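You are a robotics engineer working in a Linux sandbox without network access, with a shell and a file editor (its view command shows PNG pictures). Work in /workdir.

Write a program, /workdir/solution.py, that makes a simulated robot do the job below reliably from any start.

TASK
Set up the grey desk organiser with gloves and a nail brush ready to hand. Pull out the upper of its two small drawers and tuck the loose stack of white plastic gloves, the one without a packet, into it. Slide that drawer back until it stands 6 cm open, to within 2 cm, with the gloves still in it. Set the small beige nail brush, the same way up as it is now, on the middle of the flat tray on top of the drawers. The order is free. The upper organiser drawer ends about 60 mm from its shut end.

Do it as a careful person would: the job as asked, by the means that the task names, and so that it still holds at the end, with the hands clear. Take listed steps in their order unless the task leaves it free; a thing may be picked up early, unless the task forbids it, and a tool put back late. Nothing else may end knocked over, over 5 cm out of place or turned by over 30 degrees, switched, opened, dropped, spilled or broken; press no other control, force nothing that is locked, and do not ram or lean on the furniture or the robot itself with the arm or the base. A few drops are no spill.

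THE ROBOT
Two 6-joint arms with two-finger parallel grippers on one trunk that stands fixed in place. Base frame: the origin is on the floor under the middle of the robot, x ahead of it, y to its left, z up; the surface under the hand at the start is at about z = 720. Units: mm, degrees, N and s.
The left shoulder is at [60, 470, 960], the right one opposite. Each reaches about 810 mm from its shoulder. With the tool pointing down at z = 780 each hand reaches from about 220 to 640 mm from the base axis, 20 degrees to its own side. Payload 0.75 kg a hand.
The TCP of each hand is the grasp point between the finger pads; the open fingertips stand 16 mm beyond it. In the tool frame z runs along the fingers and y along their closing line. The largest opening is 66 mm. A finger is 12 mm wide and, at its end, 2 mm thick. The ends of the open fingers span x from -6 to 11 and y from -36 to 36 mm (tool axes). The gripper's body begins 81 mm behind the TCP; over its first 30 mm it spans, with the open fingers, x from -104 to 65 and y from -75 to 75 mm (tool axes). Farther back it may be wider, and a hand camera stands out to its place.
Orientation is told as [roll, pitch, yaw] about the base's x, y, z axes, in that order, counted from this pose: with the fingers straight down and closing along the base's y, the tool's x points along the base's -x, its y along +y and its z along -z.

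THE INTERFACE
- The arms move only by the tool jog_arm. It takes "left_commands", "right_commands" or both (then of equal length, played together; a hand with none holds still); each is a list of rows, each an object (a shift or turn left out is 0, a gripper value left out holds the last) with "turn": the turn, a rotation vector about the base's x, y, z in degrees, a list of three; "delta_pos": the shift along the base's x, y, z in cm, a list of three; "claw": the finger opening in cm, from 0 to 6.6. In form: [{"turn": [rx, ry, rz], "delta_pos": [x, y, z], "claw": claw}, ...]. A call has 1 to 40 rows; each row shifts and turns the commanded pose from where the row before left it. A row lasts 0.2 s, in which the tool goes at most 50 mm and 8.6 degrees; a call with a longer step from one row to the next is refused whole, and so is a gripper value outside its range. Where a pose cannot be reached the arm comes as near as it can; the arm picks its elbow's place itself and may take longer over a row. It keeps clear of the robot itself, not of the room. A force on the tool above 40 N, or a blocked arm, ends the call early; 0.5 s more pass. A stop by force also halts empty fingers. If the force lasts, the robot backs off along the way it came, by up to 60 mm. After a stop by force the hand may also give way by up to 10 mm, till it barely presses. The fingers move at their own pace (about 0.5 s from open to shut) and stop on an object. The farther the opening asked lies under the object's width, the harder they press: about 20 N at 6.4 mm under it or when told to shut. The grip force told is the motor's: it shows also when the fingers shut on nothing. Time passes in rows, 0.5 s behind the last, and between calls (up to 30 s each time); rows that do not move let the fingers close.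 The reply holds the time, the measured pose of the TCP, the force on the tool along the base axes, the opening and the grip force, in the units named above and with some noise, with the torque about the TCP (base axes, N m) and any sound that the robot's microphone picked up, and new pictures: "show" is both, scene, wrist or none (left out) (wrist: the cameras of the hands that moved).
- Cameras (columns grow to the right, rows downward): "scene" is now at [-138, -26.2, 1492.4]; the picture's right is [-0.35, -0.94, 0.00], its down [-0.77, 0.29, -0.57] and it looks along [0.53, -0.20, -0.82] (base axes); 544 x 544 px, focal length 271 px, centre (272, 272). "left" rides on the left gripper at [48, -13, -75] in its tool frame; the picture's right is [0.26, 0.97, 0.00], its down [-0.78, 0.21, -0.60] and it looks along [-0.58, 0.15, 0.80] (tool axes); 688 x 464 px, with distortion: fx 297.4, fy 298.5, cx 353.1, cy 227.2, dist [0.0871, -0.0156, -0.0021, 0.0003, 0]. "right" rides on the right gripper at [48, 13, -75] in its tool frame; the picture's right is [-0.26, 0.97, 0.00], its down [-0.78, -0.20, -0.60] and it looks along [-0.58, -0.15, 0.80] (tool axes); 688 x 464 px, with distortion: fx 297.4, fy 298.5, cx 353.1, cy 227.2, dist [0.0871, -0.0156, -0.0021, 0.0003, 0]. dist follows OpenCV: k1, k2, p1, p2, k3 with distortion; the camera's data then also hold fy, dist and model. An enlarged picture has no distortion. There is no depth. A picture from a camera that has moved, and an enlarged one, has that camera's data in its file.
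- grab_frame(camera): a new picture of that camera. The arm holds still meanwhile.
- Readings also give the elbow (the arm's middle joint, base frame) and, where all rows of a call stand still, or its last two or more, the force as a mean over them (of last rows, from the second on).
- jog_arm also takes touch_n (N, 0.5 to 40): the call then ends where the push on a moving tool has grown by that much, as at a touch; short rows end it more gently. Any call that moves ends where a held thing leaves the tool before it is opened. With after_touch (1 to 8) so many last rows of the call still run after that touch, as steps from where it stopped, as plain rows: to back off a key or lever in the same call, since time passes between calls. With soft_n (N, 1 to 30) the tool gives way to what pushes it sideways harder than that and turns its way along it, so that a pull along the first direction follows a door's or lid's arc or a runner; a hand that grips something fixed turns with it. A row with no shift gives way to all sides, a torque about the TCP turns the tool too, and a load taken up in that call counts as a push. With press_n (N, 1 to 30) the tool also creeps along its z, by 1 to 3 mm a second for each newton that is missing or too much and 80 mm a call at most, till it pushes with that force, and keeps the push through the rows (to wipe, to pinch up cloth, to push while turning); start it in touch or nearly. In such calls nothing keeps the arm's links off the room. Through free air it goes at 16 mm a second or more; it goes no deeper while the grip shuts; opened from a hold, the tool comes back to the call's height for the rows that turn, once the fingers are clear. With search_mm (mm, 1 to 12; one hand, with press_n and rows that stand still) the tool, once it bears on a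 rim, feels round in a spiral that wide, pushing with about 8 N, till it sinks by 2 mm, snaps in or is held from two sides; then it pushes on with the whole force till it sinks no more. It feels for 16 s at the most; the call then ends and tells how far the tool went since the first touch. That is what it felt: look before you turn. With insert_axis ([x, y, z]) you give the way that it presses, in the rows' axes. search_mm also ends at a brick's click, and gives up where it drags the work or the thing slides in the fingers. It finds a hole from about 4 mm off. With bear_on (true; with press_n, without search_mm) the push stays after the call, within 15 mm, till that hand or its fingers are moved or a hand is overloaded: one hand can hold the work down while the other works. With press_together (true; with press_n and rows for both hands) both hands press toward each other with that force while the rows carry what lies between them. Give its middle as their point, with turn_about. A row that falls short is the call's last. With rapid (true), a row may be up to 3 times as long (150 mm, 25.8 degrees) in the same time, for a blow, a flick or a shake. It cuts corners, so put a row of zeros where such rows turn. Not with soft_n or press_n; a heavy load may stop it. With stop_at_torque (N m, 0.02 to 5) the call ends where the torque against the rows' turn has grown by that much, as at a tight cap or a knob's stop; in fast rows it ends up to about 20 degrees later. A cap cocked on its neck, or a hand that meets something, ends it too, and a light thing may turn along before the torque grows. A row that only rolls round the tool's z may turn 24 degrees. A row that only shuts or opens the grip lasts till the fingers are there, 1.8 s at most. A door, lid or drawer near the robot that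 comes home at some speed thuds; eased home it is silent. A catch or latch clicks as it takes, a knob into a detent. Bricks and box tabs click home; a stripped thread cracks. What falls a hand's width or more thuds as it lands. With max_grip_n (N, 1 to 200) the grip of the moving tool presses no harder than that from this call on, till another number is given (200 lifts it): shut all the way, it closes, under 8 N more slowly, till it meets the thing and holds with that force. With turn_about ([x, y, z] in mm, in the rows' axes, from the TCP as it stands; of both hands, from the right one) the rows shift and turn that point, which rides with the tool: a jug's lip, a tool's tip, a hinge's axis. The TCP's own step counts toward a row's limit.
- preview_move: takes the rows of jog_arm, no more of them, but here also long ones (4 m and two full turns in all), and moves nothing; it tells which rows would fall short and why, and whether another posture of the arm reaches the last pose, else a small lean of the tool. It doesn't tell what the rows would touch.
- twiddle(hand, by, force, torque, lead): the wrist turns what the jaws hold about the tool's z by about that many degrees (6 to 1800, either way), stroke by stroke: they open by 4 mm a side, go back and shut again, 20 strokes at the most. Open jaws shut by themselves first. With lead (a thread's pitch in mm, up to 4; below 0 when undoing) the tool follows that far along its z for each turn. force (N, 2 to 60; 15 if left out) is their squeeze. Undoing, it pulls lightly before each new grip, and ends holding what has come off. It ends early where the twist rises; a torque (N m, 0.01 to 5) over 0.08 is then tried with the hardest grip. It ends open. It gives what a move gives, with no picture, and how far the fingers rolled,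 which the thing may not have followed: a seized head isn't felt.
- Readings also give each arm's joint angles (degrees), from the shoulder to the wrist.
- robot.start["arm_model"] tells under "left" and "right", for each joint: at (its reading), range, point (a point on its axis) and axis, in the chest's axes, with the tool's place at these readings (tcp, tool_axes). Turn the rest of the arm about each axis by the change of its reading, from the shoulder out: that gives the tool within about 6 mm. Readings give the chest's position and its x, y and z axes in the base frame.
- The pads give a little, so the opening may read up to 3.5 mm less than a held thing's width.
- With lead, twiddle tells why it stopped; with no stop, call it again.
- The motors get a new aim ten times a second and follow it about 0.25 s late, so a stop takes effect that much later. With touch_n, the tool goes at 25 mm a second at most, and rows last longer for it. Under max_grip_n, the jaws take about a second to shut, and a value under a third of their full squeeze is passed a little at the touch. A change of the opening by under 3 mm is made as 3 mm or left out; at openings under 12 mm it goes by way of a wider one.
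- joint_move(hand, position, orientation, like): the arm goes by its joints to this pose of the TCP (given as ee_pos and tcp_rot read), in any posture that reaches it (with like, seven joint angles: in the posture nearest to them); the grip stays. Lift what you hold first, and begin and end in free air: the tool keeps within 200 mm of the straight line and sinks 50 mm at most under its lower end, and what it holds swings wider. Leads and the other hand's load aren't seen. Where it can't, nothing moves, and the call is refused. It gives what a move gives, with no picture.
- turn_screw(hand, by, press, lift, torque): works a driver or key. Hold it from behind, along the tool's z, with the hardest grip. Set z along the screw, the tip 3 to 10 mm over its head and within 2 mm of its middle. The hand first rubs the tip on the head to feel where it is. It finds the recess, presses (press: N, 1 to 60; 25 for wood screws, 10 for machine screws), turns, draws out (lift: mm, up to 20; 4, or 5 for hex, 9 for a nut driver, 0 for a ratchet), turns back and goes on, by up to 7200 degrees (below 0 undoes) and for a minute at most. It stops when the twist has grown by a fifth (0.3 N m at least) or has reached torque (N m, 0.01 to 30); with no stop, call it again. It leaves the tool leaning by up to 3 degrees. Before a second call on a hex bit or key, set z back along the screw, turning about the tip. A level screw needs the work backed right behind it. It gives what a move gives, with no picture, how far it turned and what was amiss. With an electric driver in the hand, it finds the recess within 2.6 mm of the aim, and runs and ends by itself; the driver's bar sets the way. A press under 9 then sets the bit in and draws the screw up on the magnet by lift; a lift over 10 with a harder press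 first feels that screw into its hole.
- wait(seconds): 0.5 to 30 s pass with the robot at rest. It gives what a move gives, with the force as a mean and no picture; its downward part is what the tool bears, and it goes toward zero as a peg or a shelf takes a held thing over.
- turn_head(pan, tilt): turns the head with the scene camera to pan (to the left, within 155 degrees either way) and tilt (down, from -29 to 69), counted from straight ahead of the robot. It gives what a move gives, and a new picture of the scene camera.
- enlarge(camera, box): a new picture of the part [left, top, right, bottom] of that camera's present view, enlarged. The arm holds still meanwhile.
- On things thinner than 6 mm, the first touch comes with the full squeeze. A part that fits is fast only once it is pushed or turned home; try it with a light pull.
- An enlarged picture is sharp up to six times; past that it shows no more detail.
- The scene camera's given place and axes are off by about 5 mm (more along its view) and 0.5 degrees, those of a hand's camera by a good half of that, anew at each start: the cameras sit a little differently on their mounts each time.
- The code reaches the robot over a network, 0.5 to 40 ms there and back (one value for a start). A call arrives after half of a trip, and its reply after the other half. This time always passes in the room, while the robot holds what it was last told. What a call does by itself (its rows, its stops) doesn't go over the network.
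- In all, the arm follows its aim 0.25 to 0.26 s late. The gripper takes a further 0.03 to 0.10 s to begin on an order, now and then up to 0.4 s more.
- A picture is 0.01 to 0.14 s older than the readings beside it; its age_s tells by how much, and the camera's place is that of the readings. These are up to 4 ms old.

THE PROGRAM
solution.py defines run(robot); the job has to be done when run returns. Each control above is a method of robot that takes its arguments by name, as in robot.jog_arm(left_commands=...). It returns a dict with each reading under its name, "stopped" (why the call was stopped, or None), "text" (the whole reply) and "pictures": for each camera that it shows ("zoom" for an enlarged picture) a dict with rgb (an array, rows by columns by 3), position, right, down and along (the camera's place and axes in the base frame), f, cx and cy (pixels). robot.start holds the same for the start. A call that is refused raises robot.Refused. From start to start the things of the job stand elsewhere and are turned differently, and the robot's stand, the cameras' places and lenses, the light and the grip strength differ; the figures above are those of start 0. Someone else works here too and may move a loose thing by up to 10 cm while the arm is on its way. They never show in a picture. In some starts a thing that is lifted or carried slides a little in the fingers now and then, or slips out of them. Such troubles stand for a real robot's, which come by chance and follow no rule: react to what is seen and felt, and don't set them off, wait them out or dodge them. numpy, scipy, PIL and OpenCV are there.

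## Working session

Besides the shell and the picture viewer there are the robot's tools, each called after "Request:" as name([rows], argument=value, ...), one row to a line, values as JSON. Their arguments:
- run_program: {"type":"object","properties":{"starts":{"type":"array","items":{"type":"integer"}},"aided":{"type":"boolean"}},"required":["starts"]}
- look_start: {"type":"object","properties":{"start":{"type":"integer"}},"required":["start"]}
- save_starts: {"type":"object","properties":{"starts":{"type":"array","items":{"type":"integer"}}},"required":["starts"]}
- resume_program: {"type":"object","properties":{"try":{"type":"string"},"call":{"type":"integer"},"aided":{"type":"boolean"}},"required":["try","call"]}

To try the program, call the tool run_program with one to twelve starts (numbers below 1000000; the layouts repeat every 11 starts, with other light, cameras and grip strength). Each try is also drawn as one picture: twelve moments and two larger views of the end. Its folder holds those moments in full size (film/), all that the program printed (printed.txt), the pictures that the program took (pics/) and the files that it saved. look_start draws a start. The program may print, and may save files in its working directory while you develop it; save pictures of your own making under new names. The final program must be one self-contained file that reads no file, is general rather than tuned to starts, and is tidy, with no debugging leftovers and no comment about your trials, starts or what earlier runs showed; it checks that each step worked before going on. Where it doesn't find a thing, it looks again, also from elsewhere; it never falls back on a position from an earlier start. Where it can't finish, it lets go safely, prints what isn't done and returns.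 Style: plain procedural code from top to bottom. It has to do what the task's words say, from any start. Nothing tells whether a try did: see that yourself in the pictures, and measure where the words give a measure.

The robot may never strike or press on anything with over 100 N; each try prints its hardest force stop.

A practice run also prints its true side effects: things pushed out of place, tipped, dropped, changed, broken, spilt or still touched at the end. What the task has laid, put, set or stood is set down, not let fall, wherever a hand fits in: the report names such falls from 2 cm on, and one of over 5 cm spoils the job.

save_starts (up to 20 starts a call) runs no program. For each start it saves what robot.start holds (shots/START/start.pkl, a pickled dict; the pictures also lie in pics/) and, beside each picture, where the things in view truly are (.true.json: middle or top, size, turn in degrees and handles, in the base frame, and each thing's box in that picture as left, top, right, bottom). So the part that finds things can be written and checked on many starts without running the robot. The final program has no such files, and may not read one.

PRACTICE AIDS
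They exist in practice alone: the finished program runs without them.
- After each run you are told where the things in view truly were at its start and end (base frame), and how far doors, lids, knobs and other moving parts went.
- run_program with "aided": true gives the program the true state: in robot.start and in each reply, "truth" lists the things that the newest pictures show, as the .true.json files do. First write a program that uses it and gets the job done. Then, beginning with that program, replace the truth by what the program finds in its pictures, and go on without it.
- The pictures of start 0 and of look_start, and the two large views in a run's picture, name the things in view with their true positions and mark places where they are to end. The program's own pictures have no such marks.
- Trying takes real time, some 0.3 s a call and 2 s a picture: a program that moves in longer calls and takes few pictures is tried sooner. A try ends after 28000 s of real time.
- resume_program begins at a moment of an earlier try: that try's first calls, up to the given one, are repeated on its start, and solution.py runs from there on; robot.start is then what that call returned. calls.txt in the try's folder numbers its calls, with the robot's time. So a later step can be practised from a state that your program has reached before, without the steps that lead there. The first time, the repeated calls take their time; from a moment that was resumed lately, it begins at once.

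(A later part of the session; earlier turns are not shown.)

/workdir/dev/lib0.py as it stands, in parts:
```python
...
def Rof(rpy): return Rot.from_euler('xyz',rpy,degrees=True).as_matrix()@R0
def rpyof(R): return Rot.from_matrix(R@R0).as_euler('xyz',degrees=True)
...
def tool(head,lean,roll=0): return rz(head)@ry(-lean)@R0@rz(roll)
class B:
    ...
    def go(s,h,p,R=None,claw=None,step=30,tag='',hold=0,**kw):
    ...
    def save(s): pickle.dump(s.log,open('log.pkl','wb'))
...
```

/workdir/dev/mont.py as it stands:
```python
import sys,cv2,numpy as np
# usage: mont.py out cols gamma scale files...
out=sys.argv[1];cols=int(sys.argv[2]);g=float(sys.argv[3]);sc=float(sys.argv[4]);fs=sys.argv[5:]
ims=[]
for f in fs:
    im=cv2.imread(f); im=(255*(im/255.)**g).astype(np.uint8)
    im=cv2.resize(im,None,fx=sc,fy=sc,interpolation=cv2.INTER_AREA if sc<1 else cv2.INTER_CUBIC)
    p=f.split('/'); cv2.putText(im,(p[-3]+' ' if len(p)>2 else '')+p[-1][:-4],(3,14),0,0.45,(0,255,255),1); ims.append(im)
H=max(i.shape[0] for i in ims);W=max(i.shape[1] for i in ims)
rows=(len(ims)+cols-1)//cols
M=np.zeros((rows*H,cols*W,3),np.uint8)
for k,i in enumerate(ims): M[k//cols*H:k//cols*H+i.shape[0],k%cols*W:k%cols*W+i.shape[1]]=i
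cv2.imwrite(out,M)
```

```bash
cd /workdir/runs; d=$(ls -d * | tail -1); grep qc $d/printed.txt; grep -v qc $d/printed.txt | cut -c1-110 | head -24
```

```text
   qc [ 11.01 -15.65 108.59  -0.71  87.6   10.94] qp-qc [-0.69  0.77 -1.62  1.07  1.15 -0.82] qp-qm [-0.08 -0.07  0.17  0.06 -0.05  0.01]
   qc [ 36.07  -6.69 124.94  -5.72  32.02  10.11] qp-qc [-0.08  0.14 -0.43  0.29  1.08 -0.06] qp-qm [-0.01 -0.05  0.11 -0.03 -0.11  0.05]
   qc [ 39.07  -3.69 121.94  -2.72  35.02  13.11] qp-qc [-0.17 -0.93  0.91 -0.33 -0.39 -0.01] qp-qm [-0.   -0.12  0.05 -0.05 -0.07  0.2 ]
   qc [ 39.07  -3.69 121.94  -2.72  35.02  13.11] qp-qc [-0.09 -0.83  0.85 -0.23 -0.44 -0.02] qp-qm [-0.02 -0.03  0.09 -0.05 -0.13  0.09]
   qc [ 39.07  -3.69 121.94  -2.72  35.02  13.11] qp-qc [-0.08 -0.83  0.8  -0.23 -0.4  -0.02] qp-qm [-0.02 -0.12  0.14 -0.05 -0.08  0.09]
   qc [ 38.82  -3.94 122.19  -2.97  34.77  12.86] qp-qc [ 0.17 -0.57  0.5  -0.03  0.01  0.19] qp-qm [-0.01 -0.11  0.09  0.   -0.03  0.05]
   qc [ 38.57  -4.19 122.44  -3.22  34.52  12.61] qp-qc [ 0.4  -0.34  0.24 -0.1  -0.08  0.48] qp-qm [-0.04 -0.13  0.09 -0.02 -0.06 -0.01]
   qc [ 38.32  -4.44 122.69  -3.47  34.27  12.36] qp-qc [ 0.48 -0.09  0.08 -0.38  0.08  0.76] qp-qm [-0.   -0.03  0.17 -0.15 -0.15  0.12]
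   qc [ 38.07  -4.69 122.94  -3.72  34.02  12.11] qp-qc [0.37 0.13 0.02 0.01 0.08 0.3 ] qp-qm [ 0.03 -0.06  0.16 -0.11 -0.11  0.11]
   qc [ 37.82  -4.94 123.19  -3.97  33.77  11.86] qp-qc [ 0.17  0.36 -0.1   0.21  0.35  0.11] qp-qm [-0.01 -0.08  0.19 -0.06 -0.09  0.17]
   qc [ 37.57  -5.19 123.44  -4.22  33.52  11.61] qp-qc [ 0.2   0.59  0.21  0.05 -0.09  0.26] qp-qm [ 0.07 -0.1   0.15 -0.07 -0.17  0.07]
   qc [ 37.07  -5.69 123.94  -4.72  33.02  11.11] qp-qc [ 0.15  0.84 -0.11  0.43  0.43  0.01] qp-qm [ 0.02 -0.15  0.13 -0.09 -0.16  0.12]
   qc [ 36.57  -6.19 124.44  -5.22  32.52  10.61] qp-qc [ 0.03  0.66  0.08  0.71  0.15 -0.49] qp-qm [-0.01 -0.13  0.13 -0.01 -0.13  0.02]
   qc [ 35.57  -7.19 125.44  -6.22  31.52   9.61] qp-qc [-0.    0.78  0.09  0.38  0.34 -0.4 ] qp-qm [ 0.06 -0.02  0.14 -0.14 -0.05  0.21]
   qc [ 34.57  -8.19 126.44  -7.22  30.52   8.61] qp-qc [0.29 0.66 0.09 0.54 0.18 0.03] qp-qm [ 0.05 -0.13  0.13 -0.08 -0.1   0.14]
   qc [ 34.57  -8.19 126.44  -7.22  30.52   8.61] qp-qc [ 0.25  0.62  0.14  0.58  0.17 -0.04] qp-qm [ 0.01 -0.08  0.08 -0.04 -0.11  0.07]
   qc [ 35.07  -7.69 125.94  -6.72  31.02   9.11] qp-qc [-0.27  0.16  0.63  0.67 -0.4  -0.88] qp-qm [-0.1  -0.04  0.08  0.15 -0.19 -0.17]
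   qc [ 35.57  -7.19 125.44  -6.22  31.52   9.61] qp-qc [-0.21 -0.33  0.92  0.25 -0.28 -0.74] qp-qm [ 0.06 -0.03  0.16 -0.06 -0.17  0.08]
   qc [ 36.07  -6.69 124.94  -5.72  32.02  10.11] qp-qc [ 0.02 -0.84  0.97 -0.44 -0.19  0.4 ] qp-qm [-0.02 -0.03  0.11 -0.16 -0.08  0.21]
   qc [ 36.57  -6.19 124.44  -5.22  32.52  10.61] qp-qc [-0.29 -1.07  1.13  0.35 -0.55 -0.43] qp-qm [-0.02 -0.06  0.17  0.03 -0.13 -0.01]
   qc [ 37.07  -5.69 123.94  -4.72  33.02  11.11] qp-qc [-0.34 -0.94  1.03  0.19 -0.51 -0.64] qp-qm [ 0.03 -0.13  0.17 -0.13 -0.09  0.18]
   qc [ 37.57  -5.19 123.44  -4.22  33.52  11.61] qp-qc [-0.08 -0.87  0.91 -0.04 -0.4  -0.51] qp-qm [-0.01 -0.06  0.15 -0.06 -0.08  0.2 ]
   qc [ 38.57  -4.19 122.44  -3.22  34.52  12.61] qp-qc [ 0.05 -0.87  1.11 -0.81 -0.69  0.31] qp-qm [ 0.01 -0.06  0.16 -0.03 -0.18  0.12]
   qc [ 38.57  -4.19 122.44  -3.22  34.52  12.61] qp-qc [ 0.14 -0.84  0.9  -0.73 -0.62  0.31] qp-qm [ 0.   -0.13  0.14 -0.05 -0.11  0.02]
   qc [  45.86   16.93  152.44 -173.84   69.43  -91.15] qp-qc [-5.6600e+00 -8.9000e+00 -3.3000e-01  3.4965e+02 -1.5440e+01 -6.5400e+00] qp-qm [-0.   -0.07  0.12  0.02  0.09  0.01]
   qc [  48.86   19.93  155.44 -170.84   72.43  -88.15] qp-qc [ -8.62 -10.61  -1.01 346.02 -17.21  -7.29] qp-qm [ 0.04 -0.08  0.03 -0.01 -0.08  0.06]
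   qc [  48.86   19.93  155.44 -170.84   72.43  -88.15] qp-qc [ -8.59 -10.58  -0.95 346.07 -17.12  -7.31] qp-qm [ 0.07 -0.15  0.09  0.03 -0.09  0.04]
   qc [  48.36   19.43  154.94 -171.34   71.93  -88.65] qp-qc [ -8.12 -10.12  -0.45 346.54 -16.75  -6.8 ] qp-qm [ 0.04 -0.09  0.1   0.01 -0.12  0.05]
   qc [  47.86   18.93  154.44 -171.84   71.43  -89.15] qp-qc [-7.8200e+00 -9.6200e+00 -2.2000e-01  3.4642e+02 -1.6300e+01 -6.4000e+00] qp-qm [ 0.04 -0.09  0.02  0.19 -0.07 -0.06]
   qc [  47.36   18.43  153.94 -172.34   70.93  -89.65] qp-qc [ -7.5   -9.06  -0.39 346.85 -16.28  -6.35] qp-qm [ 0.06 -0.03  0.06  0.22  0.15 -0.1 ]
   qc [  46.86   17.93  153.44 -172.84   70.43  -90.15] qp-qc [ -7.35  -8.64  -0.47 347.09 -16.12  -6.01] qp-qm [ 0.11 -0.01  0.08  0.16  0.01 -0.06]
   qc [  46.36   17.43  152.94 -173.34   69.93  -90.65] qp-qc [ -7.19  -8.19  -0.43 347.19 -16.41  -5.65] qp-qm [ 0.07 -0.06  0.12  0.06  0.02 -0.  ]
   qc [  45.86   16.93  152.44 -173.84   69.43  -91.15] qp-qc [ -7.25  -7.97  -0.63 346.61 -16.42  -5.5 ] qp-qm [ 0.01 -0.04  0.11  0.07  0.01 -0.05]
   qc [  44.86   15.93  151.44 -174.84   68.43  -92.15] qp-qc [ -6.67  -7.44  -0.82 347.32 -15.93  -4.98] qp-qm [ 0.09 -0.12  0.13  0.18 -0.   -0.03]
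   qc [  43.86   14.93  150.44 -175.84   67.43  -93.15] qp-qc [ -6.14  -7.22  -1.05 348.03 -16.26  -4.94] qp-qm [ 0.02 -0.09  0.09  0.1  -0.03  0.01]
   qc [  43.86   14.93  150.44 -175.84   67.43  -93.15] qp-qc [ -6.13  -7.27  -1.13 348.04 -16.29  -5.03] qp-qm [ 0.03 -0.04  0.11  0.2   0.14 -0.08]
   qc [  44.36   15.43  150.94 -175.34   67.93  -92.65] qp-qc [ -6.65  -7.75  -1.66 347.52 -16.11  -5.49] qp-qm [ 0.01 -0.02  0.08  0.08  0.02 -0.04]
   qc [  44.86   15.93  151.44 -174.84   68.43  -92.15] qp-qc [ -6.99  -8.2   -1.66 347.27 -16.2   -5.75] qp-qm [-0.03  0.03  0.08  0.03  0.13 -0.  ]
   qc [  45.36   16.43  151.94 -174.34   68.93  -91.65] qp-qc [ -7.09  -8.72  -1.59 347.08 -16.19  -5.71] qp-qm [ 0.07 -0.09  0.05  0.14  0.04 -0.07]
   qc [  45.86   16.93  152.44 -173.84   69.43  -91.15] qp-qc [ -7.46  -9.19  -1.47 346.75 -16.37  -5.75] qp-qm [-0.01 -0.06  0.08  0.11  0.06  0.  ]
   qc [  46.36   17.43  152.94 -173.34   69.93  -90.65] qp-qc [ -7.56  -9.66  -1.45 346.61 -16.65  -6.14] qp-qm [ 0.1  -0.03  0.09  0.17  0.08  0.01]
   qc [  46.86   17.93  153.44 -172.84   70.43  -90.15] qp-qc [ -7.94  -9.74  -1.42 346.19 -16.81  -6.49] qp-qm [ 0.01 -0.01  0.13  0.05  0.02  0.06]
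   qc [  47.86   18.93  154.44 -171.84   71.43  -89.15] qp-qc [ -8.12 -10.01  -1.13 346.53 -16.59  -6.81] qp-qm [ 0.14  0.02  0.11  0.19  0.14 -0.06]
 3.6 left [ 333.1  419.  1054.7] err [ 3.1 -1.   4.7] [-1.   0.5 -0.1] F [13.2, -3.7, 5.1] w 66.0 q [10.4, -14
 5.7 right [ 379.4 -250.8  949.9] err [-0.6 -0.8 -0.1] [-0.3  0.7 -0.3] F [9.6, 6.7, 2.2] w 66.0 q [36.0, -6.5
 6.4 right [ 368.2 -229.1  944.4] err [-1.7 -3.6  1.4] [ 0.  -0.5  0. ] F [-9.0, -9.1, -3.9] w 66.0 q [38.9, -
 7.2 right [ 368.1 -228.2  944.2] err [-1.8 -2.7  1.2] [ 0.1 -0.5  0.1] F [-10.1, -8.6, -2.8] w 66.0 q [39.0, 
 7.9 right [ 368.2 -228.1  944.4] err [-1.7 -2.6  1.4] [ 0.1 -0.5  0.1] F [-9.3, -9.3, -2.2] w 66.0 q [39.0, -
 8.6 right [ 368.1 -228.3  944.4] err [-2.7 -0.8  0.8] [ 0.1 -0.   0. ] F [-5.4, -4.4, -2.2] w 66.0 q [39.0, -
 9.4 right [ 369.4 -228.2  945.1] err [-2.3  1.4  0.9] [ 0.2 -0.1  0. ] F [4.4, 3.8, 4.0] w 66.0 q [39.0, -4.4
 10.1 right [ 370.6 -230.   944.8] err [-2.1  1.6  0. ] [-0.  0. -0.] F [2.4, 2.6, 2.1] w 66.0 q [38.8, -4.5, 
 10.8 right [ 371.7 -231.9  944.2] err [-1.8  1.8 -1.1] [-0.   0.3  0.1] F [7.7, 6.7, 2.6] w 66.0 q [38.4, -4.
 11.6 right [ 373.  -234.9  943.5] err [-1.4  0.8 -2.4] [-0.2  0.6 -0.1] F [8.4, 7.9, 3.0] w 66.0 q [38.0, -4.
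 12.4 right [ 373.5 -237.2  941.3] err [-1.8  0.6 -5.2] [-0.3  0.7 -0. ] F [11.1, 9.9, -0.2] w 66.0 q [37.7, -
 13.1 right [ 375.1 -241.   941.9] err [-1.8  0.8 -5.8] [-0.4  1.1 -0.1] F [11.4, 9.4, 0.5] w 66.0 q [37.2, -4
 13.8 right [ 376.7 -245.4  943.5] err [-1.8  0.5 -5.3] [-0.2  1.   0.1] F [11.8, 10.1, -0.3] w 66.0 q [36.6, 
 14.7 right [ 379.7 -254.6  944.7] err [-1.7 -0.5 -6.5] [-0.6  1.1  0.1] F [11.8, 8.7, 0.3] w 66.0 q [35.5, -6
 15.4 right [ 381.6 -260.5  948. ] err [-2.5  1.7 -5.4] [-0.1  1.  -0. ] F [11.6, 8.5, 0.5] w 66.0 q [34.8, -7
 16.1 right [ 381.5 -260.8  948. ] err [-2.6  1.4 -5.4] [-0.1  1.  -0. ] F [11.5, 8.9, -0.6] w 66.0 q [34.8, -
 16.9 right [ 381.1 -259.9  947.8] err [-1.7 -1.8 -4.5] [-0.1  0.5  0.2] F [2.8, 1.5, -4.9] w 66.0 q [34.9, -7
 17.6 right [ 378.5 -257.2  948. ] err [-2.9 -3.1 -3.2] [-0.3  0.2  0.3] F [-5.8, -6.8, -5.4] w 66.0 q [35.3, 
 18.3 right [ 376.7 -253.2  949.9] err [-3.3 -3.2 -0.1] [-0.1 -0.2 -0.1] F [-9.9, -9.0, -2.7] w 66.0 q [36.1, 
 19.1 right [ 375.6 -249.5  949.8] err [-2.9 -3.6  1. ] [ 0.4 -0.3 -0. ] F [-9.6, -8.8, -2.7] w 66.0 q [36.3, 
 19.8 right [ 374.8 -245.7  948.4] err [-2.1 -3.9  0.7] [ 0.1 -0.4  0.2] F [-10.1, -8.5, -3.1] w 66.0 q [36.7,
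 20.5 right [ 372.7 -240.4  947.4] err [-2.6 -2.6  0.9] [-0.  -0.4  0.4] F [-9.5, -7.5, -3.5] w 66.0 q [37.5, 
 21.2 right [ 369.5 -232.8  944.4] err [-2.2 -3.2  0.2] [-0.1 -0.7  0.2] F [-10.2, -9.1, -3.1] w 66.0 q [38.6,
 30.4 right [ 353.8 -206.3  910.8] err [ 3.8 -6.3 10.8] [-10.8  -1.4   5.8] F [2.1, 3.8, 8.3] w 66.0 q [40.2, 
```

```bash
cd /workdir; cat > solution.py <<'E'
import sys; sys.path.insert(0,'/workdir/dev')
from lib0 import *
def run(robot):
    b=B(robot)
    def prev(h,pts):
        p0,R0_=b.cmd[h]; rows=[]
        for p,R in pts:
            rows.append({'delta_pos':list((np.array(p)-p0)/10),'turn':list(Rot.from_matrix(R@R0_.T).as_rotvec(degrees=True))}); p0=np.array(p,float);R0_=R
        r=robot.preview_move(**{h+'_commands':rows}); print([(list(p),rpyof(R).round()) for p,R in pts][-1], r['text'][:700]); return r
    h='right'
    b.go(h,[330,-440,880],tool(0,0))
    r=prev(h,[([300,-465,725],tool(0,0))]);print(r.keys())
    for x in (260,240,220,200,180):
        for lean in (0,-15,-30,-45):
            prev(h,[([330,-465,725],tool(0,lean)),([x,-465,725],tool(0,lean))])
    r=b.go(h,[330,-460,800],tool(0,-30),show='both')
    r=b.go(h,[300,-460,770],tool(0,-45),show='both')
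    r=b.go(h,[330,-350,850],tool(90,-10),show='both')
    r=b.go(h,[330,-300,850],tool(150,0),show='both')
    r=b.go(h,[300,-300,950],tool(150,0),show='both')
    b.save()
E
```

```text
(no output)
```

Request:
run_program(starts=[6])

```text
start 6: the program ran to its end; ended at 13 s after 27 calls; force stops 0; side effects: none; picture: runs/007_start6/film.png
truly, at the start (base frame, mm): upper organiser drawer middle [578.0, -525.0, 789.0], slid to 0.0 (shut 0.0, open 145.0); loose stack of plastic gloves middle [132.0, -475.0, 723.0], its own corners [[139.0, -388.0, 722.0], [43.0, -479.0, 723.0], [149.0, -571.0, 723.0], [227.0, -465.0, 722.0]], 100% lying open; nail brush middle [426.0, -303.0, 737.0], turned 138.0 degrees; top tray of the organiser top [582.0, -528.0, 826.0], turned -135.0 degrees; desk organiser middle [520.0, -590.0, 776.0], turned -135.0 degrees; lower organiser drawer middle [578.0, -525.0, 739.0], slid to 0.0 (shut 0.0, open 145.0)
truly, at the end (base frame, mm): loose stack of plastic gloves middle [132.0, -475.0, 723.0], its own corners [[139.0, -388.0, 722.0], [43.0, -479.0, 723.0], [149.0, -571.0, 723.0], [227.0, -465.0, 722.0]], 100% lying open; nail brush middle [426.0, -303.0, 737.0], turned 138.0 degrees; top tray of the organiser top [582.0, -528.0, 826.0], turned -135.0 degrees; desk organiser middle [520.0, -590.0, 776.0], turned -135.0 degrees
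truly, parts that move: upper organiser drawer slides from 0 (shut) to 145 (open) mm: 0 at the start, 0 to 0 on the way, 0 at the end; lower organiser drawer slides from 0 (shut) to 145 (open) mm: 0 at the start, 0 to 0 on the way, 0 at the end
15.0, 0.0] degrees about the base axes)
([220, -465, 725], array([ 0., 15.,  0.])) every row is in reach
([220, -465, 725], array([ 0., 30.,  0.])) every row is in reach
([220, -465, 725], array([ 0., 45.,  0.])) every row is in reach
([200, -465, 725], array([0., 0., 0.])) right hand would fall short: row 2 (row 2: the arm would meet the robot's body; short by 43.0 mm and 0.0 degrees; no clear posture reaches the last pose from here; it does with the tool turned by [0.0, 30.0, 0.0] degrees about the base axes)
([200, -465, 725], array([ 0., 15.,  0.])) right hand would fall short: row 2 (row 2: the arm would meet the robot's body; short by 19.0 mm and 0.0 degrees; no clear posture reaches the last pose from here; it does with the tool turned by [0.0, 15.0, 0.0] degrees about the base axes)
([200, -465, 725], array([ 0., 30.,  0.])) every row is in reach
([200, -465, 725], array([ 0., 45.,  0.])) every row is in reach
([180, -465, 725], array([0., 0., 0.])) right hand would fall short: row 2 (row 2: the arm would meet the robot's body; short by 63.0 mm and 0.0 degrees; no clear posture reaches the last pose from here)
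([180, -465, 725], array([ 0., 15.,  0.])) right hand would fall short: row 2 (row 2: the arm would meet the robot's body; short by 39.0 mm and 0.0 degrees; no clear posture reaches the last pose from here; it does with the tool turned by [0.0, 30.0, 0.0] degrees about the base axes)
([180, -465, 725], array([ 0., 30.,  0.])) right hand would fall short: row 2 (row 2: the arm would meet the robot's body; short by 12.0 mm and 0.0 degrees; no clear posture reaches the last pose from here; it does with the tool turned by [-9.0, 11.0, 5.0] degrees about the base axes)
([180, -465, 725], array([ 0., 45.,  0.])) every row is in reach
 3.8 right [ 327.1 -458.9  800.1] err [-2.9  1.1  0.1] [ 0.1 -0.5 -0. ] F [-10.1, 0.8, 2.3] w 66.0 q [1.7, 24.5, 0.0, 116.9, 1.0, 68.1, 1.0]  
 4.9 right [ 298.2 -461.2  770.7] err [-1.8 -1.2  0.7] [-0.1 -0.5 -0. ] F [-11.0, 0.0, 5.0] w 66.0 q [1.4, 35.4, 0.0, 113.3, 1.0, 75.8, 0.8]  
 8.7 right [ 328.1 -352.1  843.1] err [-1.9 -2.1 -6.9] [-0.4  2.2 -0.8] F [11.6, 5.2, -4.9] w 66.0 q [29.2, 8.1, 0.0, 126.1, -10.0, 53.4, -53.8]  
 11.5 right [ 327.1 -304.   847.8] err [-2.9 -4.  -2.2] [-0.6  1.6 -0.4] F [-6.6, -4.2, 0.9] w 66.0 q [31.7, 7.6, 0.0, 124.8, 0.3, 49.3, -118.3]  
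 12.8 right [ 300.2 -302.1  940.3] err [ 0.2 -2.1 -9.7] [-1.1  2.4 -0.2] F [1.7, -0.3, -8.8] w 66.0 q [34.7, -5.8, 0.0, 120.3, 0.4, 68.0, -115.3]
```

```bash
cd /workdir/runs; d=$(ls -d * | tail -1); cut -c1-420 $d/printed.txt | head -32; cd $d/pics; python3 /workdir/dev/mont.py /tmp/m.png 3 0.5 0.8 $(ls *right.png | grep -v ^000) $(ls *scene.png | tail -1)
```

```text
 1.8 right [ 331.  -439.1  883.3] err [1.  0.9 3.3] [ 0.1 -0.6  0.3] F [0.4, 1.1, 5.6] w 66.0 q [6.5, -5.3, 0.0, 132.5, 0.1, 52.2, 6.1]  
([300, -465, 725], array([0., 0., 0.])) every row is in reach
dict_keys(['stopped', 'text', 'every row is in reach', 'pictures'])
([260, -465, 725], array([0., 0., 0.])) every row is in reach
([260, -465, 725], array([ 0., 15.,  0.])) every row is in reach
([260, -465, 725], array([ 0., 30.,  0.])) every row is in reach
([260, -465, 725], array([ 0., 45.,  0.])) every row is in reach
([240, -465, 725], array([0., 0., 0.])) every row is in reach
([240, -465, 725], array([ 0., 15.,  0.])) every row is in reach
([240, -465, 725], array([ 0., 30.,  0.])) every row is in reach
([240, -465, 725], array([ 0., 45.,  0.])) every row is in reach
([220, -465, 725], array([0., 0., 0.])) right hand would fall short: row 2 (row 2: the arm would meet the robot's body; short by 23.0 mm and 0.0 degrees; no clear posture reaches the last pose from here; it does with the tool turned by [0.0, 15.0, 0.0] degrees about the base axes)
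([220, -465, 725], array([ 0., 15.,  0.])) every row is in reach
([220, -465, 725], array([ 0., 30.,  0.])) every row is in reach
([220, -465, 725], array([ 0., 45.,  0.])) every row is in reach
([200, -465, 725], array([0., 0., 0.])) right hand would fall short: row 2 (row 2: the arm would meet the robot's body; short by 43.0 mm and 0.0 degrees; no clear posture reaches the last pose from here; it does with the tool turned by [0.0, 30.0, 0.0] degrees about the base axes)
([200, -465, 725], array([ 0., 15.,  0.])) right hand would fall short: row 2 (row 2: the arm would meet the robot's body; short by 19.0 mm and 0.0 degrees; no clear posture reaches the last pose from here; it does with the tool turned by [0.0, 15.0, 0.0] degrees about the base axes)
([200, -465, 725], array([ 0., 30.,  0.])) every row is in reach
([200, -465, 725], array([ 0., 45.,  0.])) every row is in reach
([180, -465, 725], array([0., 0., 0.])) right hand would fall short: row 2 (row 2: the arm would meet the robot's body; short by 63.0 mm and 0.0 degrees; no clear posture reaches the last pose from here)
([180, -465, 725], array([ 0., 15.,  0.])) right hand would fall short: row 2 (row 2: the arm would meet the robot's body; short by 39.0 mm and 0.0 degrees; no clear posture reaches the last pose from here; it does with the tool turned by [0.0, 30.0, 0.0] degrees about the base axes)
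([180, -465, 725], array([ 0., 30.,  0.])) right hand would fall short: row 2 (row 2: the arm would meet the robot's body; short by 12.0 mm and 0.0 degrees; no clear posture reaches the last pose from here; it does with the tool turned by [-9.0, 11.0, 5.0] degrees about the base axes)
([180, -465, 725], array([ 0., 45.,  0.])) every row is in reach
 3.8 right [ 327.1 -458.9  800.1] err [-2.9  1.1  0.1] [ 0.1 -0.5 -0. ] F [-10.1, 0.8, 2.3] w 66.0 q [1.7, 24.5, 0.0, 116.9, 1.0, 68.1, 1.0]  
 4.9 right [ 298.2 -461.2  770.7] err [-1.8 -1.2  0.7] [-0.1 -0.5 -0. ] F [-11.0, 0.0, 5.0] w 66.0 q [1.4, 35.4, 0.0, 113.3, 1.0, 75.8, 0.8]  
 8.7 right [ 328.1 -352.1  843.1] err [-1.9 -2.1 -6.9] [-0.4  2.2 -0.8] F [11.6, 5.2, -4.9] w 66.0 q [29.2, 8.1, 0.0, 126.1, -10.0, 53.4, -53.8]  
 11.5 right [ 327.1 -304.   847.8] err [-2.9 -4.  -2.2] [-0.6  1.6 -0.4] F [-6.6, -4.2, 0.9] w 66.0 q [31.7, 7.6, 0.0, 124.8, 0.3, 49.3, -118.3]  
 12.8 right [ 300.2 -302.1  940.3] err [ 0.2 -2.1 -9.7] [-1.1  2.4 -0.2] F [1.7, -0.3, -8.8] w 66.0 q [34.7, -5.8, 0.0, 120.3, 0.4, 68.0, -115.3]  
```

View /tmp/m.png

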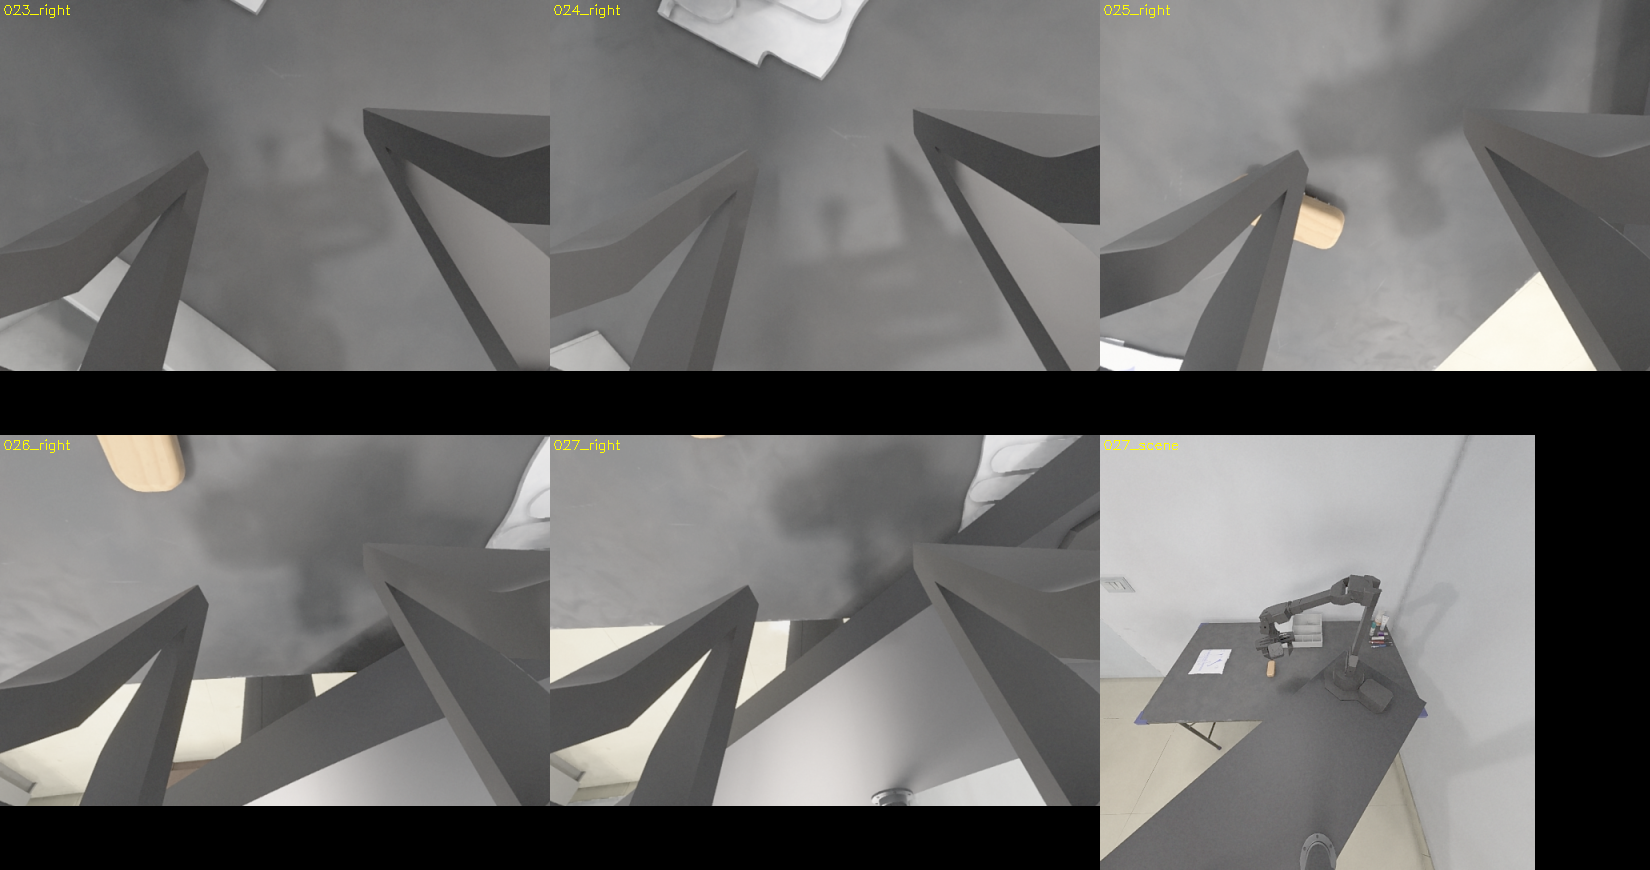

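```bash
cd /workdir; python3 - <<'E'
import cv2,numpy as np
im=cv2.imread('runs/004_start0/pics/004_zoom.png')
im=np.clip(im*1.7,0,255).astype(np.uint8)[40:440,20:520]
im=cv2.resize(im,None,fx=3,fy=3,interpolation=cv2.INTER_CUBIC)
cv2.imwrite('/tmp/m.png',im)
E
```

```text
(no output)
```

View /tmp/m.png

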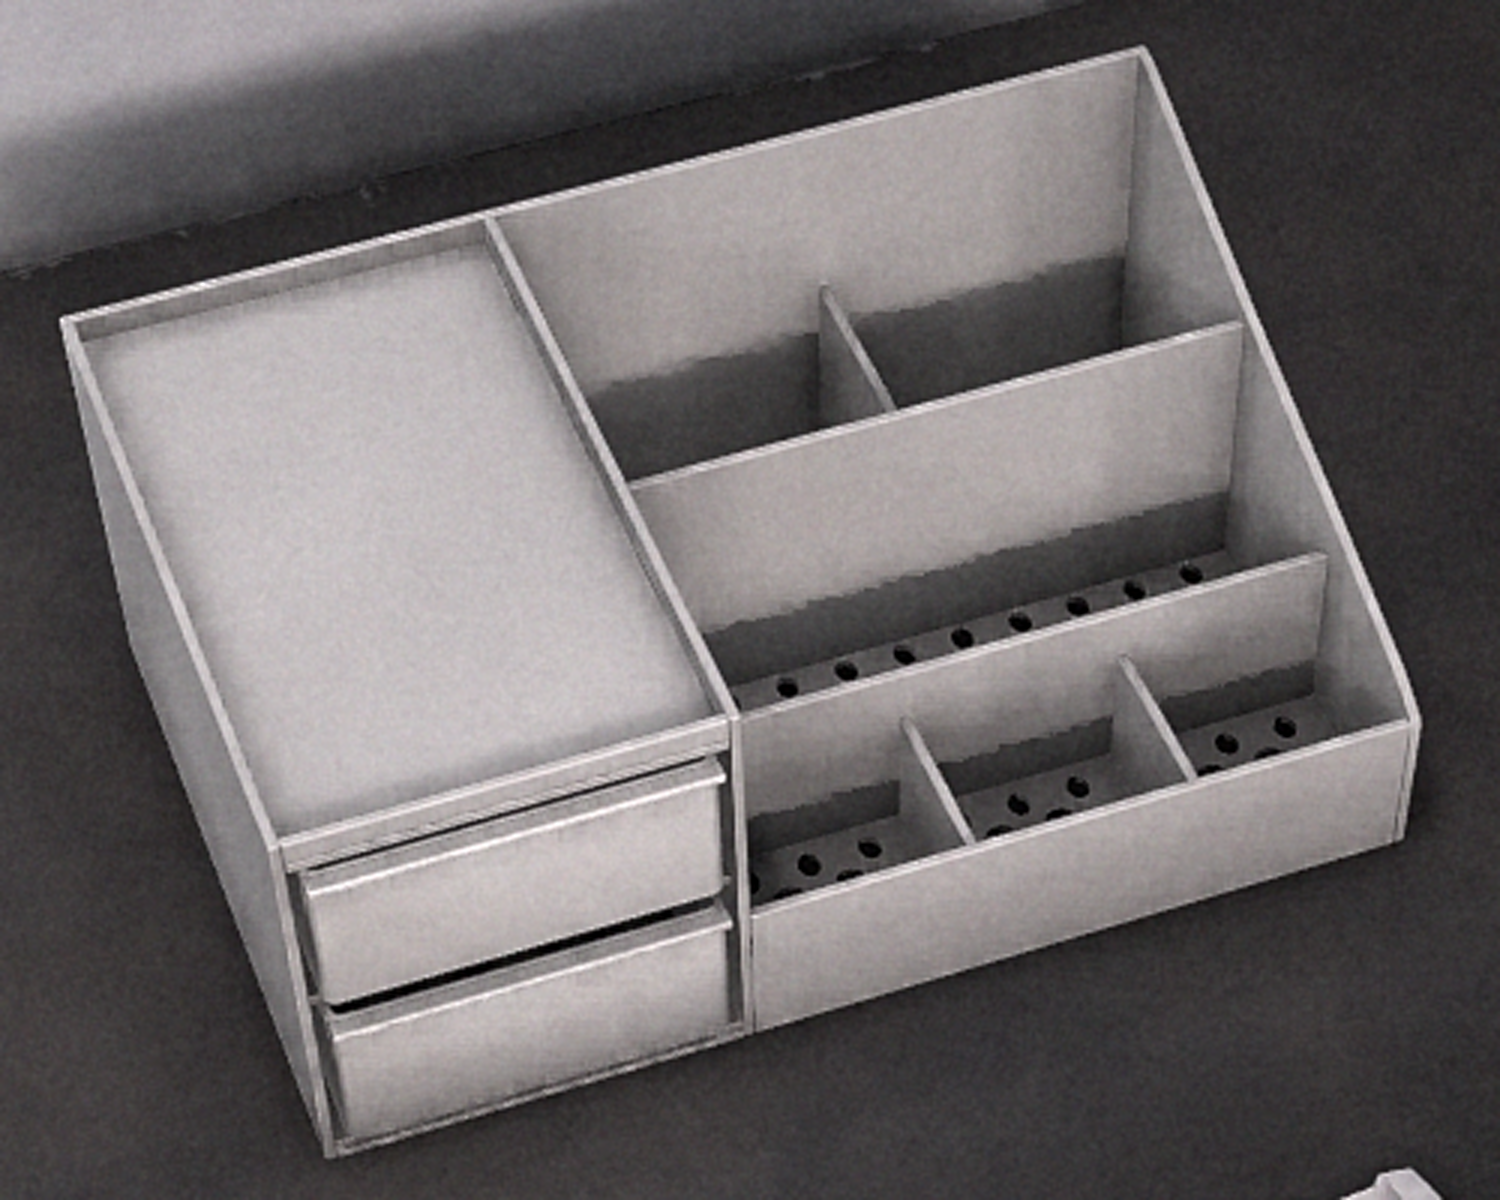

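```bash
cd /workdir; cat > /tmp/a.py <<'E'
import cv2,numpy as np,json
c=json.load(open('runs/004_start0/pics/004_zoom.json'))
px=lambda p:(np.array(p,float)+.5)/3-.5+[20,40]
O=np.array([(184,55,113),(0,55,113),(0,55,0),(184,55,0),(0,-231,0),(184,-231,113),(0,-55,113),(0,-55,0)],float)
I=px([(60,318),(268,850),(327,1158),(131,645),(1404,838),(1146,44),(740,716),(754,1033)])
K=np.array([[c['f'],0,c['cx']],[0,c['f'],c['cy']],[0,0,1]])
ok,r,t=cv2.solvePnP(O,I,K,None,flags=cv2.SOLVEPNP_SQPNP); r,t=cv2.solvePnPRefineLM(O,I,K,None,r,t)
print((cv2.projectPoints(O,r,t,K,None)[0][:,0]-I).round(2))
R=cv2.Rodrigues(r)[0]; C=(-R.T@t).ravel(); print(C+[458,-163,720],c['position'])
def bp(p,ax,val):
    d=R.T@np.linalg.inv(K)@np.r_[px(p),1]; return (C+d*(val-C[ax])/d[ax]).round(1)
for n,p,ax,val in [('right wall front top',(1421,716),0,0),('knee',(1396,640),1,-231),('slope mid',(1250,300),1,-231),('front wall top L',(753,920),0,0),('front wall top R',(1408,722),0,0),
 ('div1 R front',(1325,560),1,-228),('div1 L front',(742,720),1,-55),('div2 R',(1242,328),1,-228),('div2 L',(633,493),1,-55),
 ('sub1 back',(905,718),2,45),('sub1 front',(972,842),2,45),('sub2',(1123,657),2,45),('sub2 f',(1193,778),2,45),
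 ('drawer bot L',(330,1004),0,0),('drawer bot R',(722,889),0,0),('lip L',(308,893),0,-7),('lip R',(726,775),0,-7),('lip2 L',(334,1037),0,-7),('lip2 R',(731,921),0,-7),('low bot L',(345,1139),0,0),('low bot R',(728,1022),0,0),
 ('rim bot L',(286,872),0,0),('rim bot R',(729,748),0,0),('drawer top L',(300,872),0,2),('drawer top R',(715,757),0,2),('low top L',(328,1014),0,2),('low top R',(715,904),0,2)]:
    print(n,bp(p,ax,val))
E
python3 /tmp/a.py;  python3 - <<'E'
import cv2,numpy as np
ims=[cv2.imread('/workdir/runs/005_start0/pics/%s.png'%n) for n in ('008_zoom','016_zoom')]
print([i.shape for i in ims])
a=np.clip(ims[0][:,250:600]*1.6,0,255).astype(np.uint8)
cv2.imwrite('/tmp/m.png',cv2.resize(a,None,fx=2.6,fy=2.6,interpolation=cv2.INTER_CUBIC))
E
```

```text
[[ 0.03 -0.61]
 [-0.31 -0.25]
 [ 0.18  0.75]
 [ 0.65 -0.07]
 [-0.41  0.62]
 [-0.7  -0.34]
 [ 0.14  0.01]
 [ 0.45 -0.08]]
[-137.4939618   -28.02095842 1496.10538824] [-137.9, -26.2, 1492.4]
right wall front top [   0.  -230.8   45.8]
knee [  17.4 -231.    55.5]
slope mid [ 111.9 -231.    86.6]
front wall top L [  0.  -55.7  42.5]
front wall top R [   0.  -227.3   45. ]
div1 R front [  52.2 -228.    51.8]
div1 L front [ -1.  -55.  112.7]
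div2 R [ 109.1 -228.    80.7]
div2 L [ 74.4 -55.  114.4]
sub1 back [  45.8 -112.2   45. ]
sub1 front [   2.1 -112.7   45. ]
sub2 [  45.5 -170.4   45. ]
sub2 f [   2.  -170.6   45. ]
drawer bot L [ 0.  47.6 56.3]
drawer bot R [  0.  -48.4  56.8]
lip L [ -7.   48.9 103.5]
lip R [ -7.  -48.7 103.2]
lip2 L [-7. 49. 53.]
lip2 R [ -7.  -48.1  53.1]
low bot L [ 0.  49.9  6.1]
low bot R [  0.  -48.1   7.3]
rim bot L [  0.   51.9 104.2]
rim bot R [  0.  -51.9 103.7]
drawer top L [  2.   48.5 100.7]
drawer top R [  2.  -49.1  99.9]
low top L [ 2.  48.1 50.6]
low top R [  2.  -47.1  49.8]
[(459, 688, 3), (459, 688, 3)]
```

View /tmp/m.png

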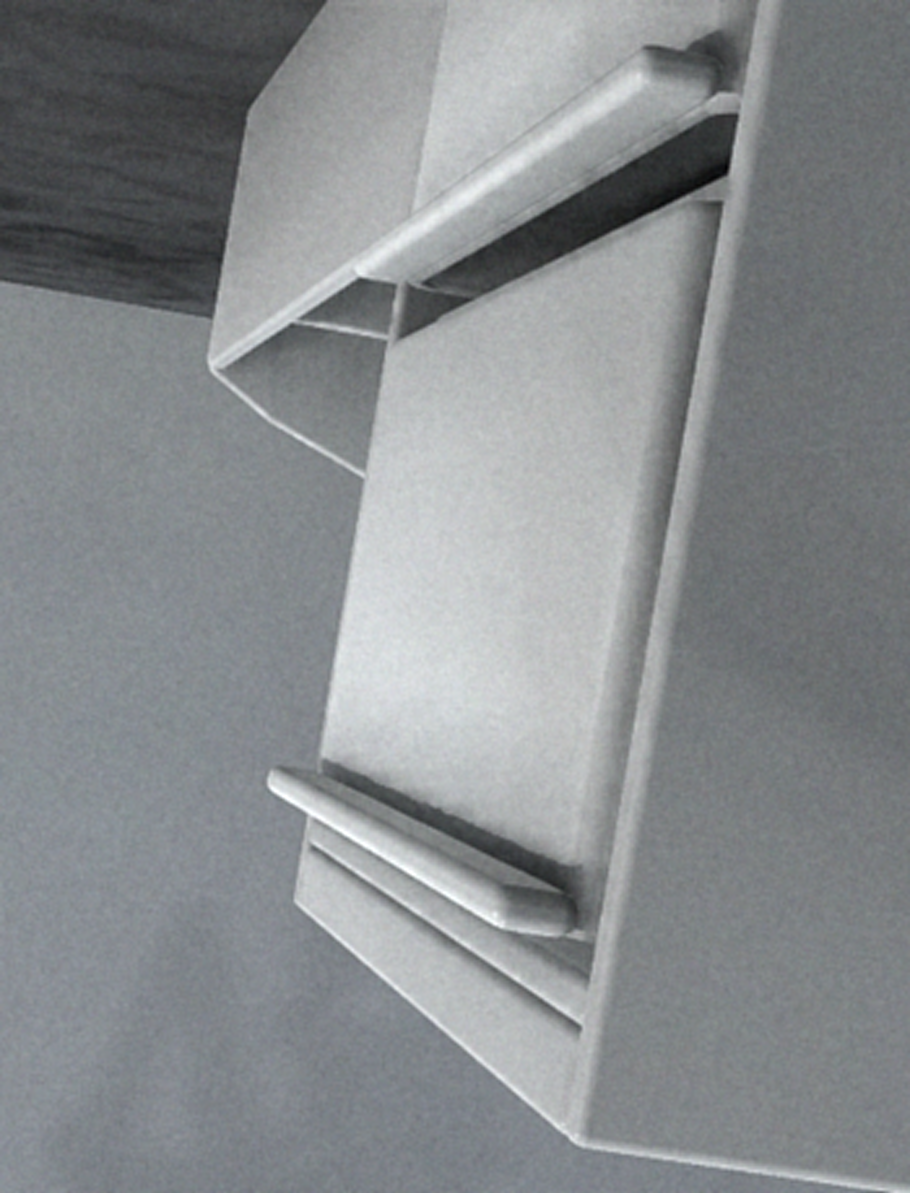

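```bash
cd /workdir; cat > /tmp/a.py <<'E'
import sys; sys.path.insert(0,'dev')
from lib0 import *
import cv2
ims=[]
for s in range(20):
    d=pickle.load(open(f'shots/{s}/start.pkl','rb'))
    for h in('left','right'):
        P=d['pictures'][h]; p=np.array(d[h+'_ee_pos']);R=Rof(d[h+'_tcp_rot'])
        if s<12: print(s,h,(R.T@(P['position']-p)).round(1),(R.T@P['along']).round(3),(R.T@P['right']).round(3),P['f'],P['cx'],P['cy'],P['dist'],P['rgb'].shape)
    im=d['pictures']['right']['rgb'][100:300,150:550]
    ims.append((255*(im/255.)**0.5).astype(np.uint8))
cv2.imwrite('/tmp/m.png',np.vstack([np.hstack(ims[i:i+4]) for i in range(0,16,4)])[...,::-1])
E
python3 /tmp/a.py
```

```text
0 left [ 47.9 -12.2 -74.9] [-0.577  0.153  0.803] [0.256 0.967 0.   ] 297.4 353.1 227.2 [ 0.0871 -0.0156 -0.0021  0.0003  0.    ] (464, 688, 3)
0 right [ 47.8  12.9 -74.4] [-0.577 -0.153  0.803] [-0.255  0.967  0.001] 297.4 353.1 227.2 [ 0.0871 -0.0156 -0.0021  0.0003  0.    ] (464, 688, 3)
1 left [ 48.2 -12.1 -74.9] [-0.578  0.152  0.801] [0.256 0.967 0.001] 297.4 353.1 227.2 [ 0.0871 -0.0156 -0.0021  0.0003  0.    ] (464, 688, 3)
1 right [ 47.9  12.9 -74.4] [-0.578 -0.153  0.801] [-0.257  0.966 -0.001] 297.4 353.1 227.2 [ 0.0871 -0.0156 -0.0021  0.0003  0.    ] (464, 688, 3)
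2 left [ 47.7 -12.2 -75.2] [-0.576  0.154  0.803] [ 0.257  0.966 -0.   ] 297.4 353.1 227.2 [ 0.0871 -0.0156 -0.0021  0.0003  0.    ] (464, 688, 3)
2 right [ 48.1  12.7 -74.5] [-0.576 -0.152  0.803] [-0.256  0.967 -0.001] 297.4 353.1 227.2 [ 0.0871 -0.0156 -0.0021  0.0003  0.    ] (464, 688, 3)
3 left [ 47.7 -12.3 -75.1] [-0.576  0.154  0.803] [ 0.257  0.966 -0.001] 297.4 353.1 227.2 [ 0.0871 -0.0156 -0.0021  0.0003  0.    ] (464, 688, 3)
3 right [ 48.1  12.8 -74.4] [-0.575 -0.152  0.804] [-0.256  0.967 -0.001] 297.4 353.1 227.2 [ 0.0871 -0.0156 -0.0021  0.0003  0.    ] (464, 688, 3)
4 left [ 48.1 -13.6 -75.4] [-0.577  0.153  0.803] [0.256 0.967 0.   ] 297.4 353.1 227.2 [ 0.0871 -0.0156 -0.0021  0.0003  0.    ] (464, 688, 3)
4 right [ 48.1  12.2 -74.4] [-0.577 -0.153  0.803] [-0.255  0.967  0.001] 297.4 353.1 227.2 [ 0.0871 -0.0156 -0.0021  0.0003  0.    ] (464, 688, 3)
5 left [ 47.8 -12.8 -75.2] [-0.576  0.155  0.803] [ 0.256  0.967 -0.003] 297.4 353.1 227.2 [ 0.0871 -0.0156 -0.0021  0.0003  0.    ] (464, 688, 3)
5 right [ 47.8  12.7 -74.6] [-0.576 -0.15   0.803] [-0.256  0.967 -0.003] 297.4 353.1 227.2 [ 0.0871 -0.0156 -0.0021  0.0003  0.    ] (464, 688, 3)
6 left [ 48.2 -13.8 -75. ] [-0.576  0.152  0.803] [0.255 0.967 0.   ] 297.4 353.1 227.2 [ 0.0871 -0.0156 -0.0021  0.0003  0.    ] (464, 688, 3)
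6 right [ 48.8  12.2 -74.7] [-0.577 -0.152  0.803] [-0.257  0.967 -0.001] 297.4 353.1 227.2 [ 0.0871 -0.0156 -0.0021  0.0003  0.    ] (464, 688, 3)
7 left [ 47.2 -13.  -75.3] [-0.575  0.152  0.804] [ 0.256  0.967 -0.   ] 297.4 353.1 227.2 [ 0.0871 -0.0156 -0.0021  0.0003  0.    ] (464, 688, 3)
7 right [ 48.   12.3 -74.5] [-0.575 -0.154  0.803] [-0.257  0.966  0.001] 297.4 353.1 227.2 [ 0.0871 -0.0156 -0.0021  0.0003  0.    ] (464, 688, 3)
8 left [ 47.5 -12.7 -75.2] [-0.578  0.153  0.801] [0.257 0.966 0.001] 297.4 353.1 227.2 [ 0.0871 -0.0156 -0.0021  0.0003  0.    ] (464, 688, 3)
8 right [ 48.   12.4 -74.5] [-0.578 -0.151  0.802] [-0.254  0.967 -0.001] 297.4 353.1 227.2 [ 0.0871 -0.0156 -0.0021  0.0003  0.    ] (464, 688, 3)
9 left [ 47.6 -13.2 -75.2] [-0.576  0.152  0.803] [0.255 0.967 0.001] 297.4 353.1 227.2 [ 0.0871 -0.0156 -0.0021  0.0003  0.    ] (464, 688, 3)
9 right [ 48.4  12.1 -74.2] [-0.577 -0.153  0.802] [-0.257  0.966 -0.001] 297.4 353.1 227.2 [ 0.0871 -0.0156 -0.0021  0.0003  0.    ] (464, 688, 3)
10 left [ 48.4 -13.2 -75.2] [-0.576  0.152  0.803] [ 0.255  0.967 -0.   ] 297.4 353.1 227.2 [ 0.0871 -0.0156 -0.0021  0.0003  0.    ] (464, 688, 3)
10 right [ 48.5  12.4 -74.7] [-0.577 -0.153  0.803] [-0.257  0.966 -0.001] 297.4 353.1 227.2 [ 0.0871 -0.0156 -0.0021  0.0003  0.    ] (464, 688, 3)
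11 left [ 48.9 -12.2 -75.2] [-0.577  0.153  0.802] [ 0.256  0.967 -0.001] 297.4 353.1 227.2 [ 0.0871 -0.0156 -0.0021  0.0003  0.    ] (464, 688, 3)
11 right [ 48.1  13.4 -74. ] [-0.576 -0.153  0.803] [-0.256  0.967  0.001] 297.4 353.1 227.2 [ 0.0871 -0.0156 -0.0021  0.0003  0.    ] (464, 688, 3)
```

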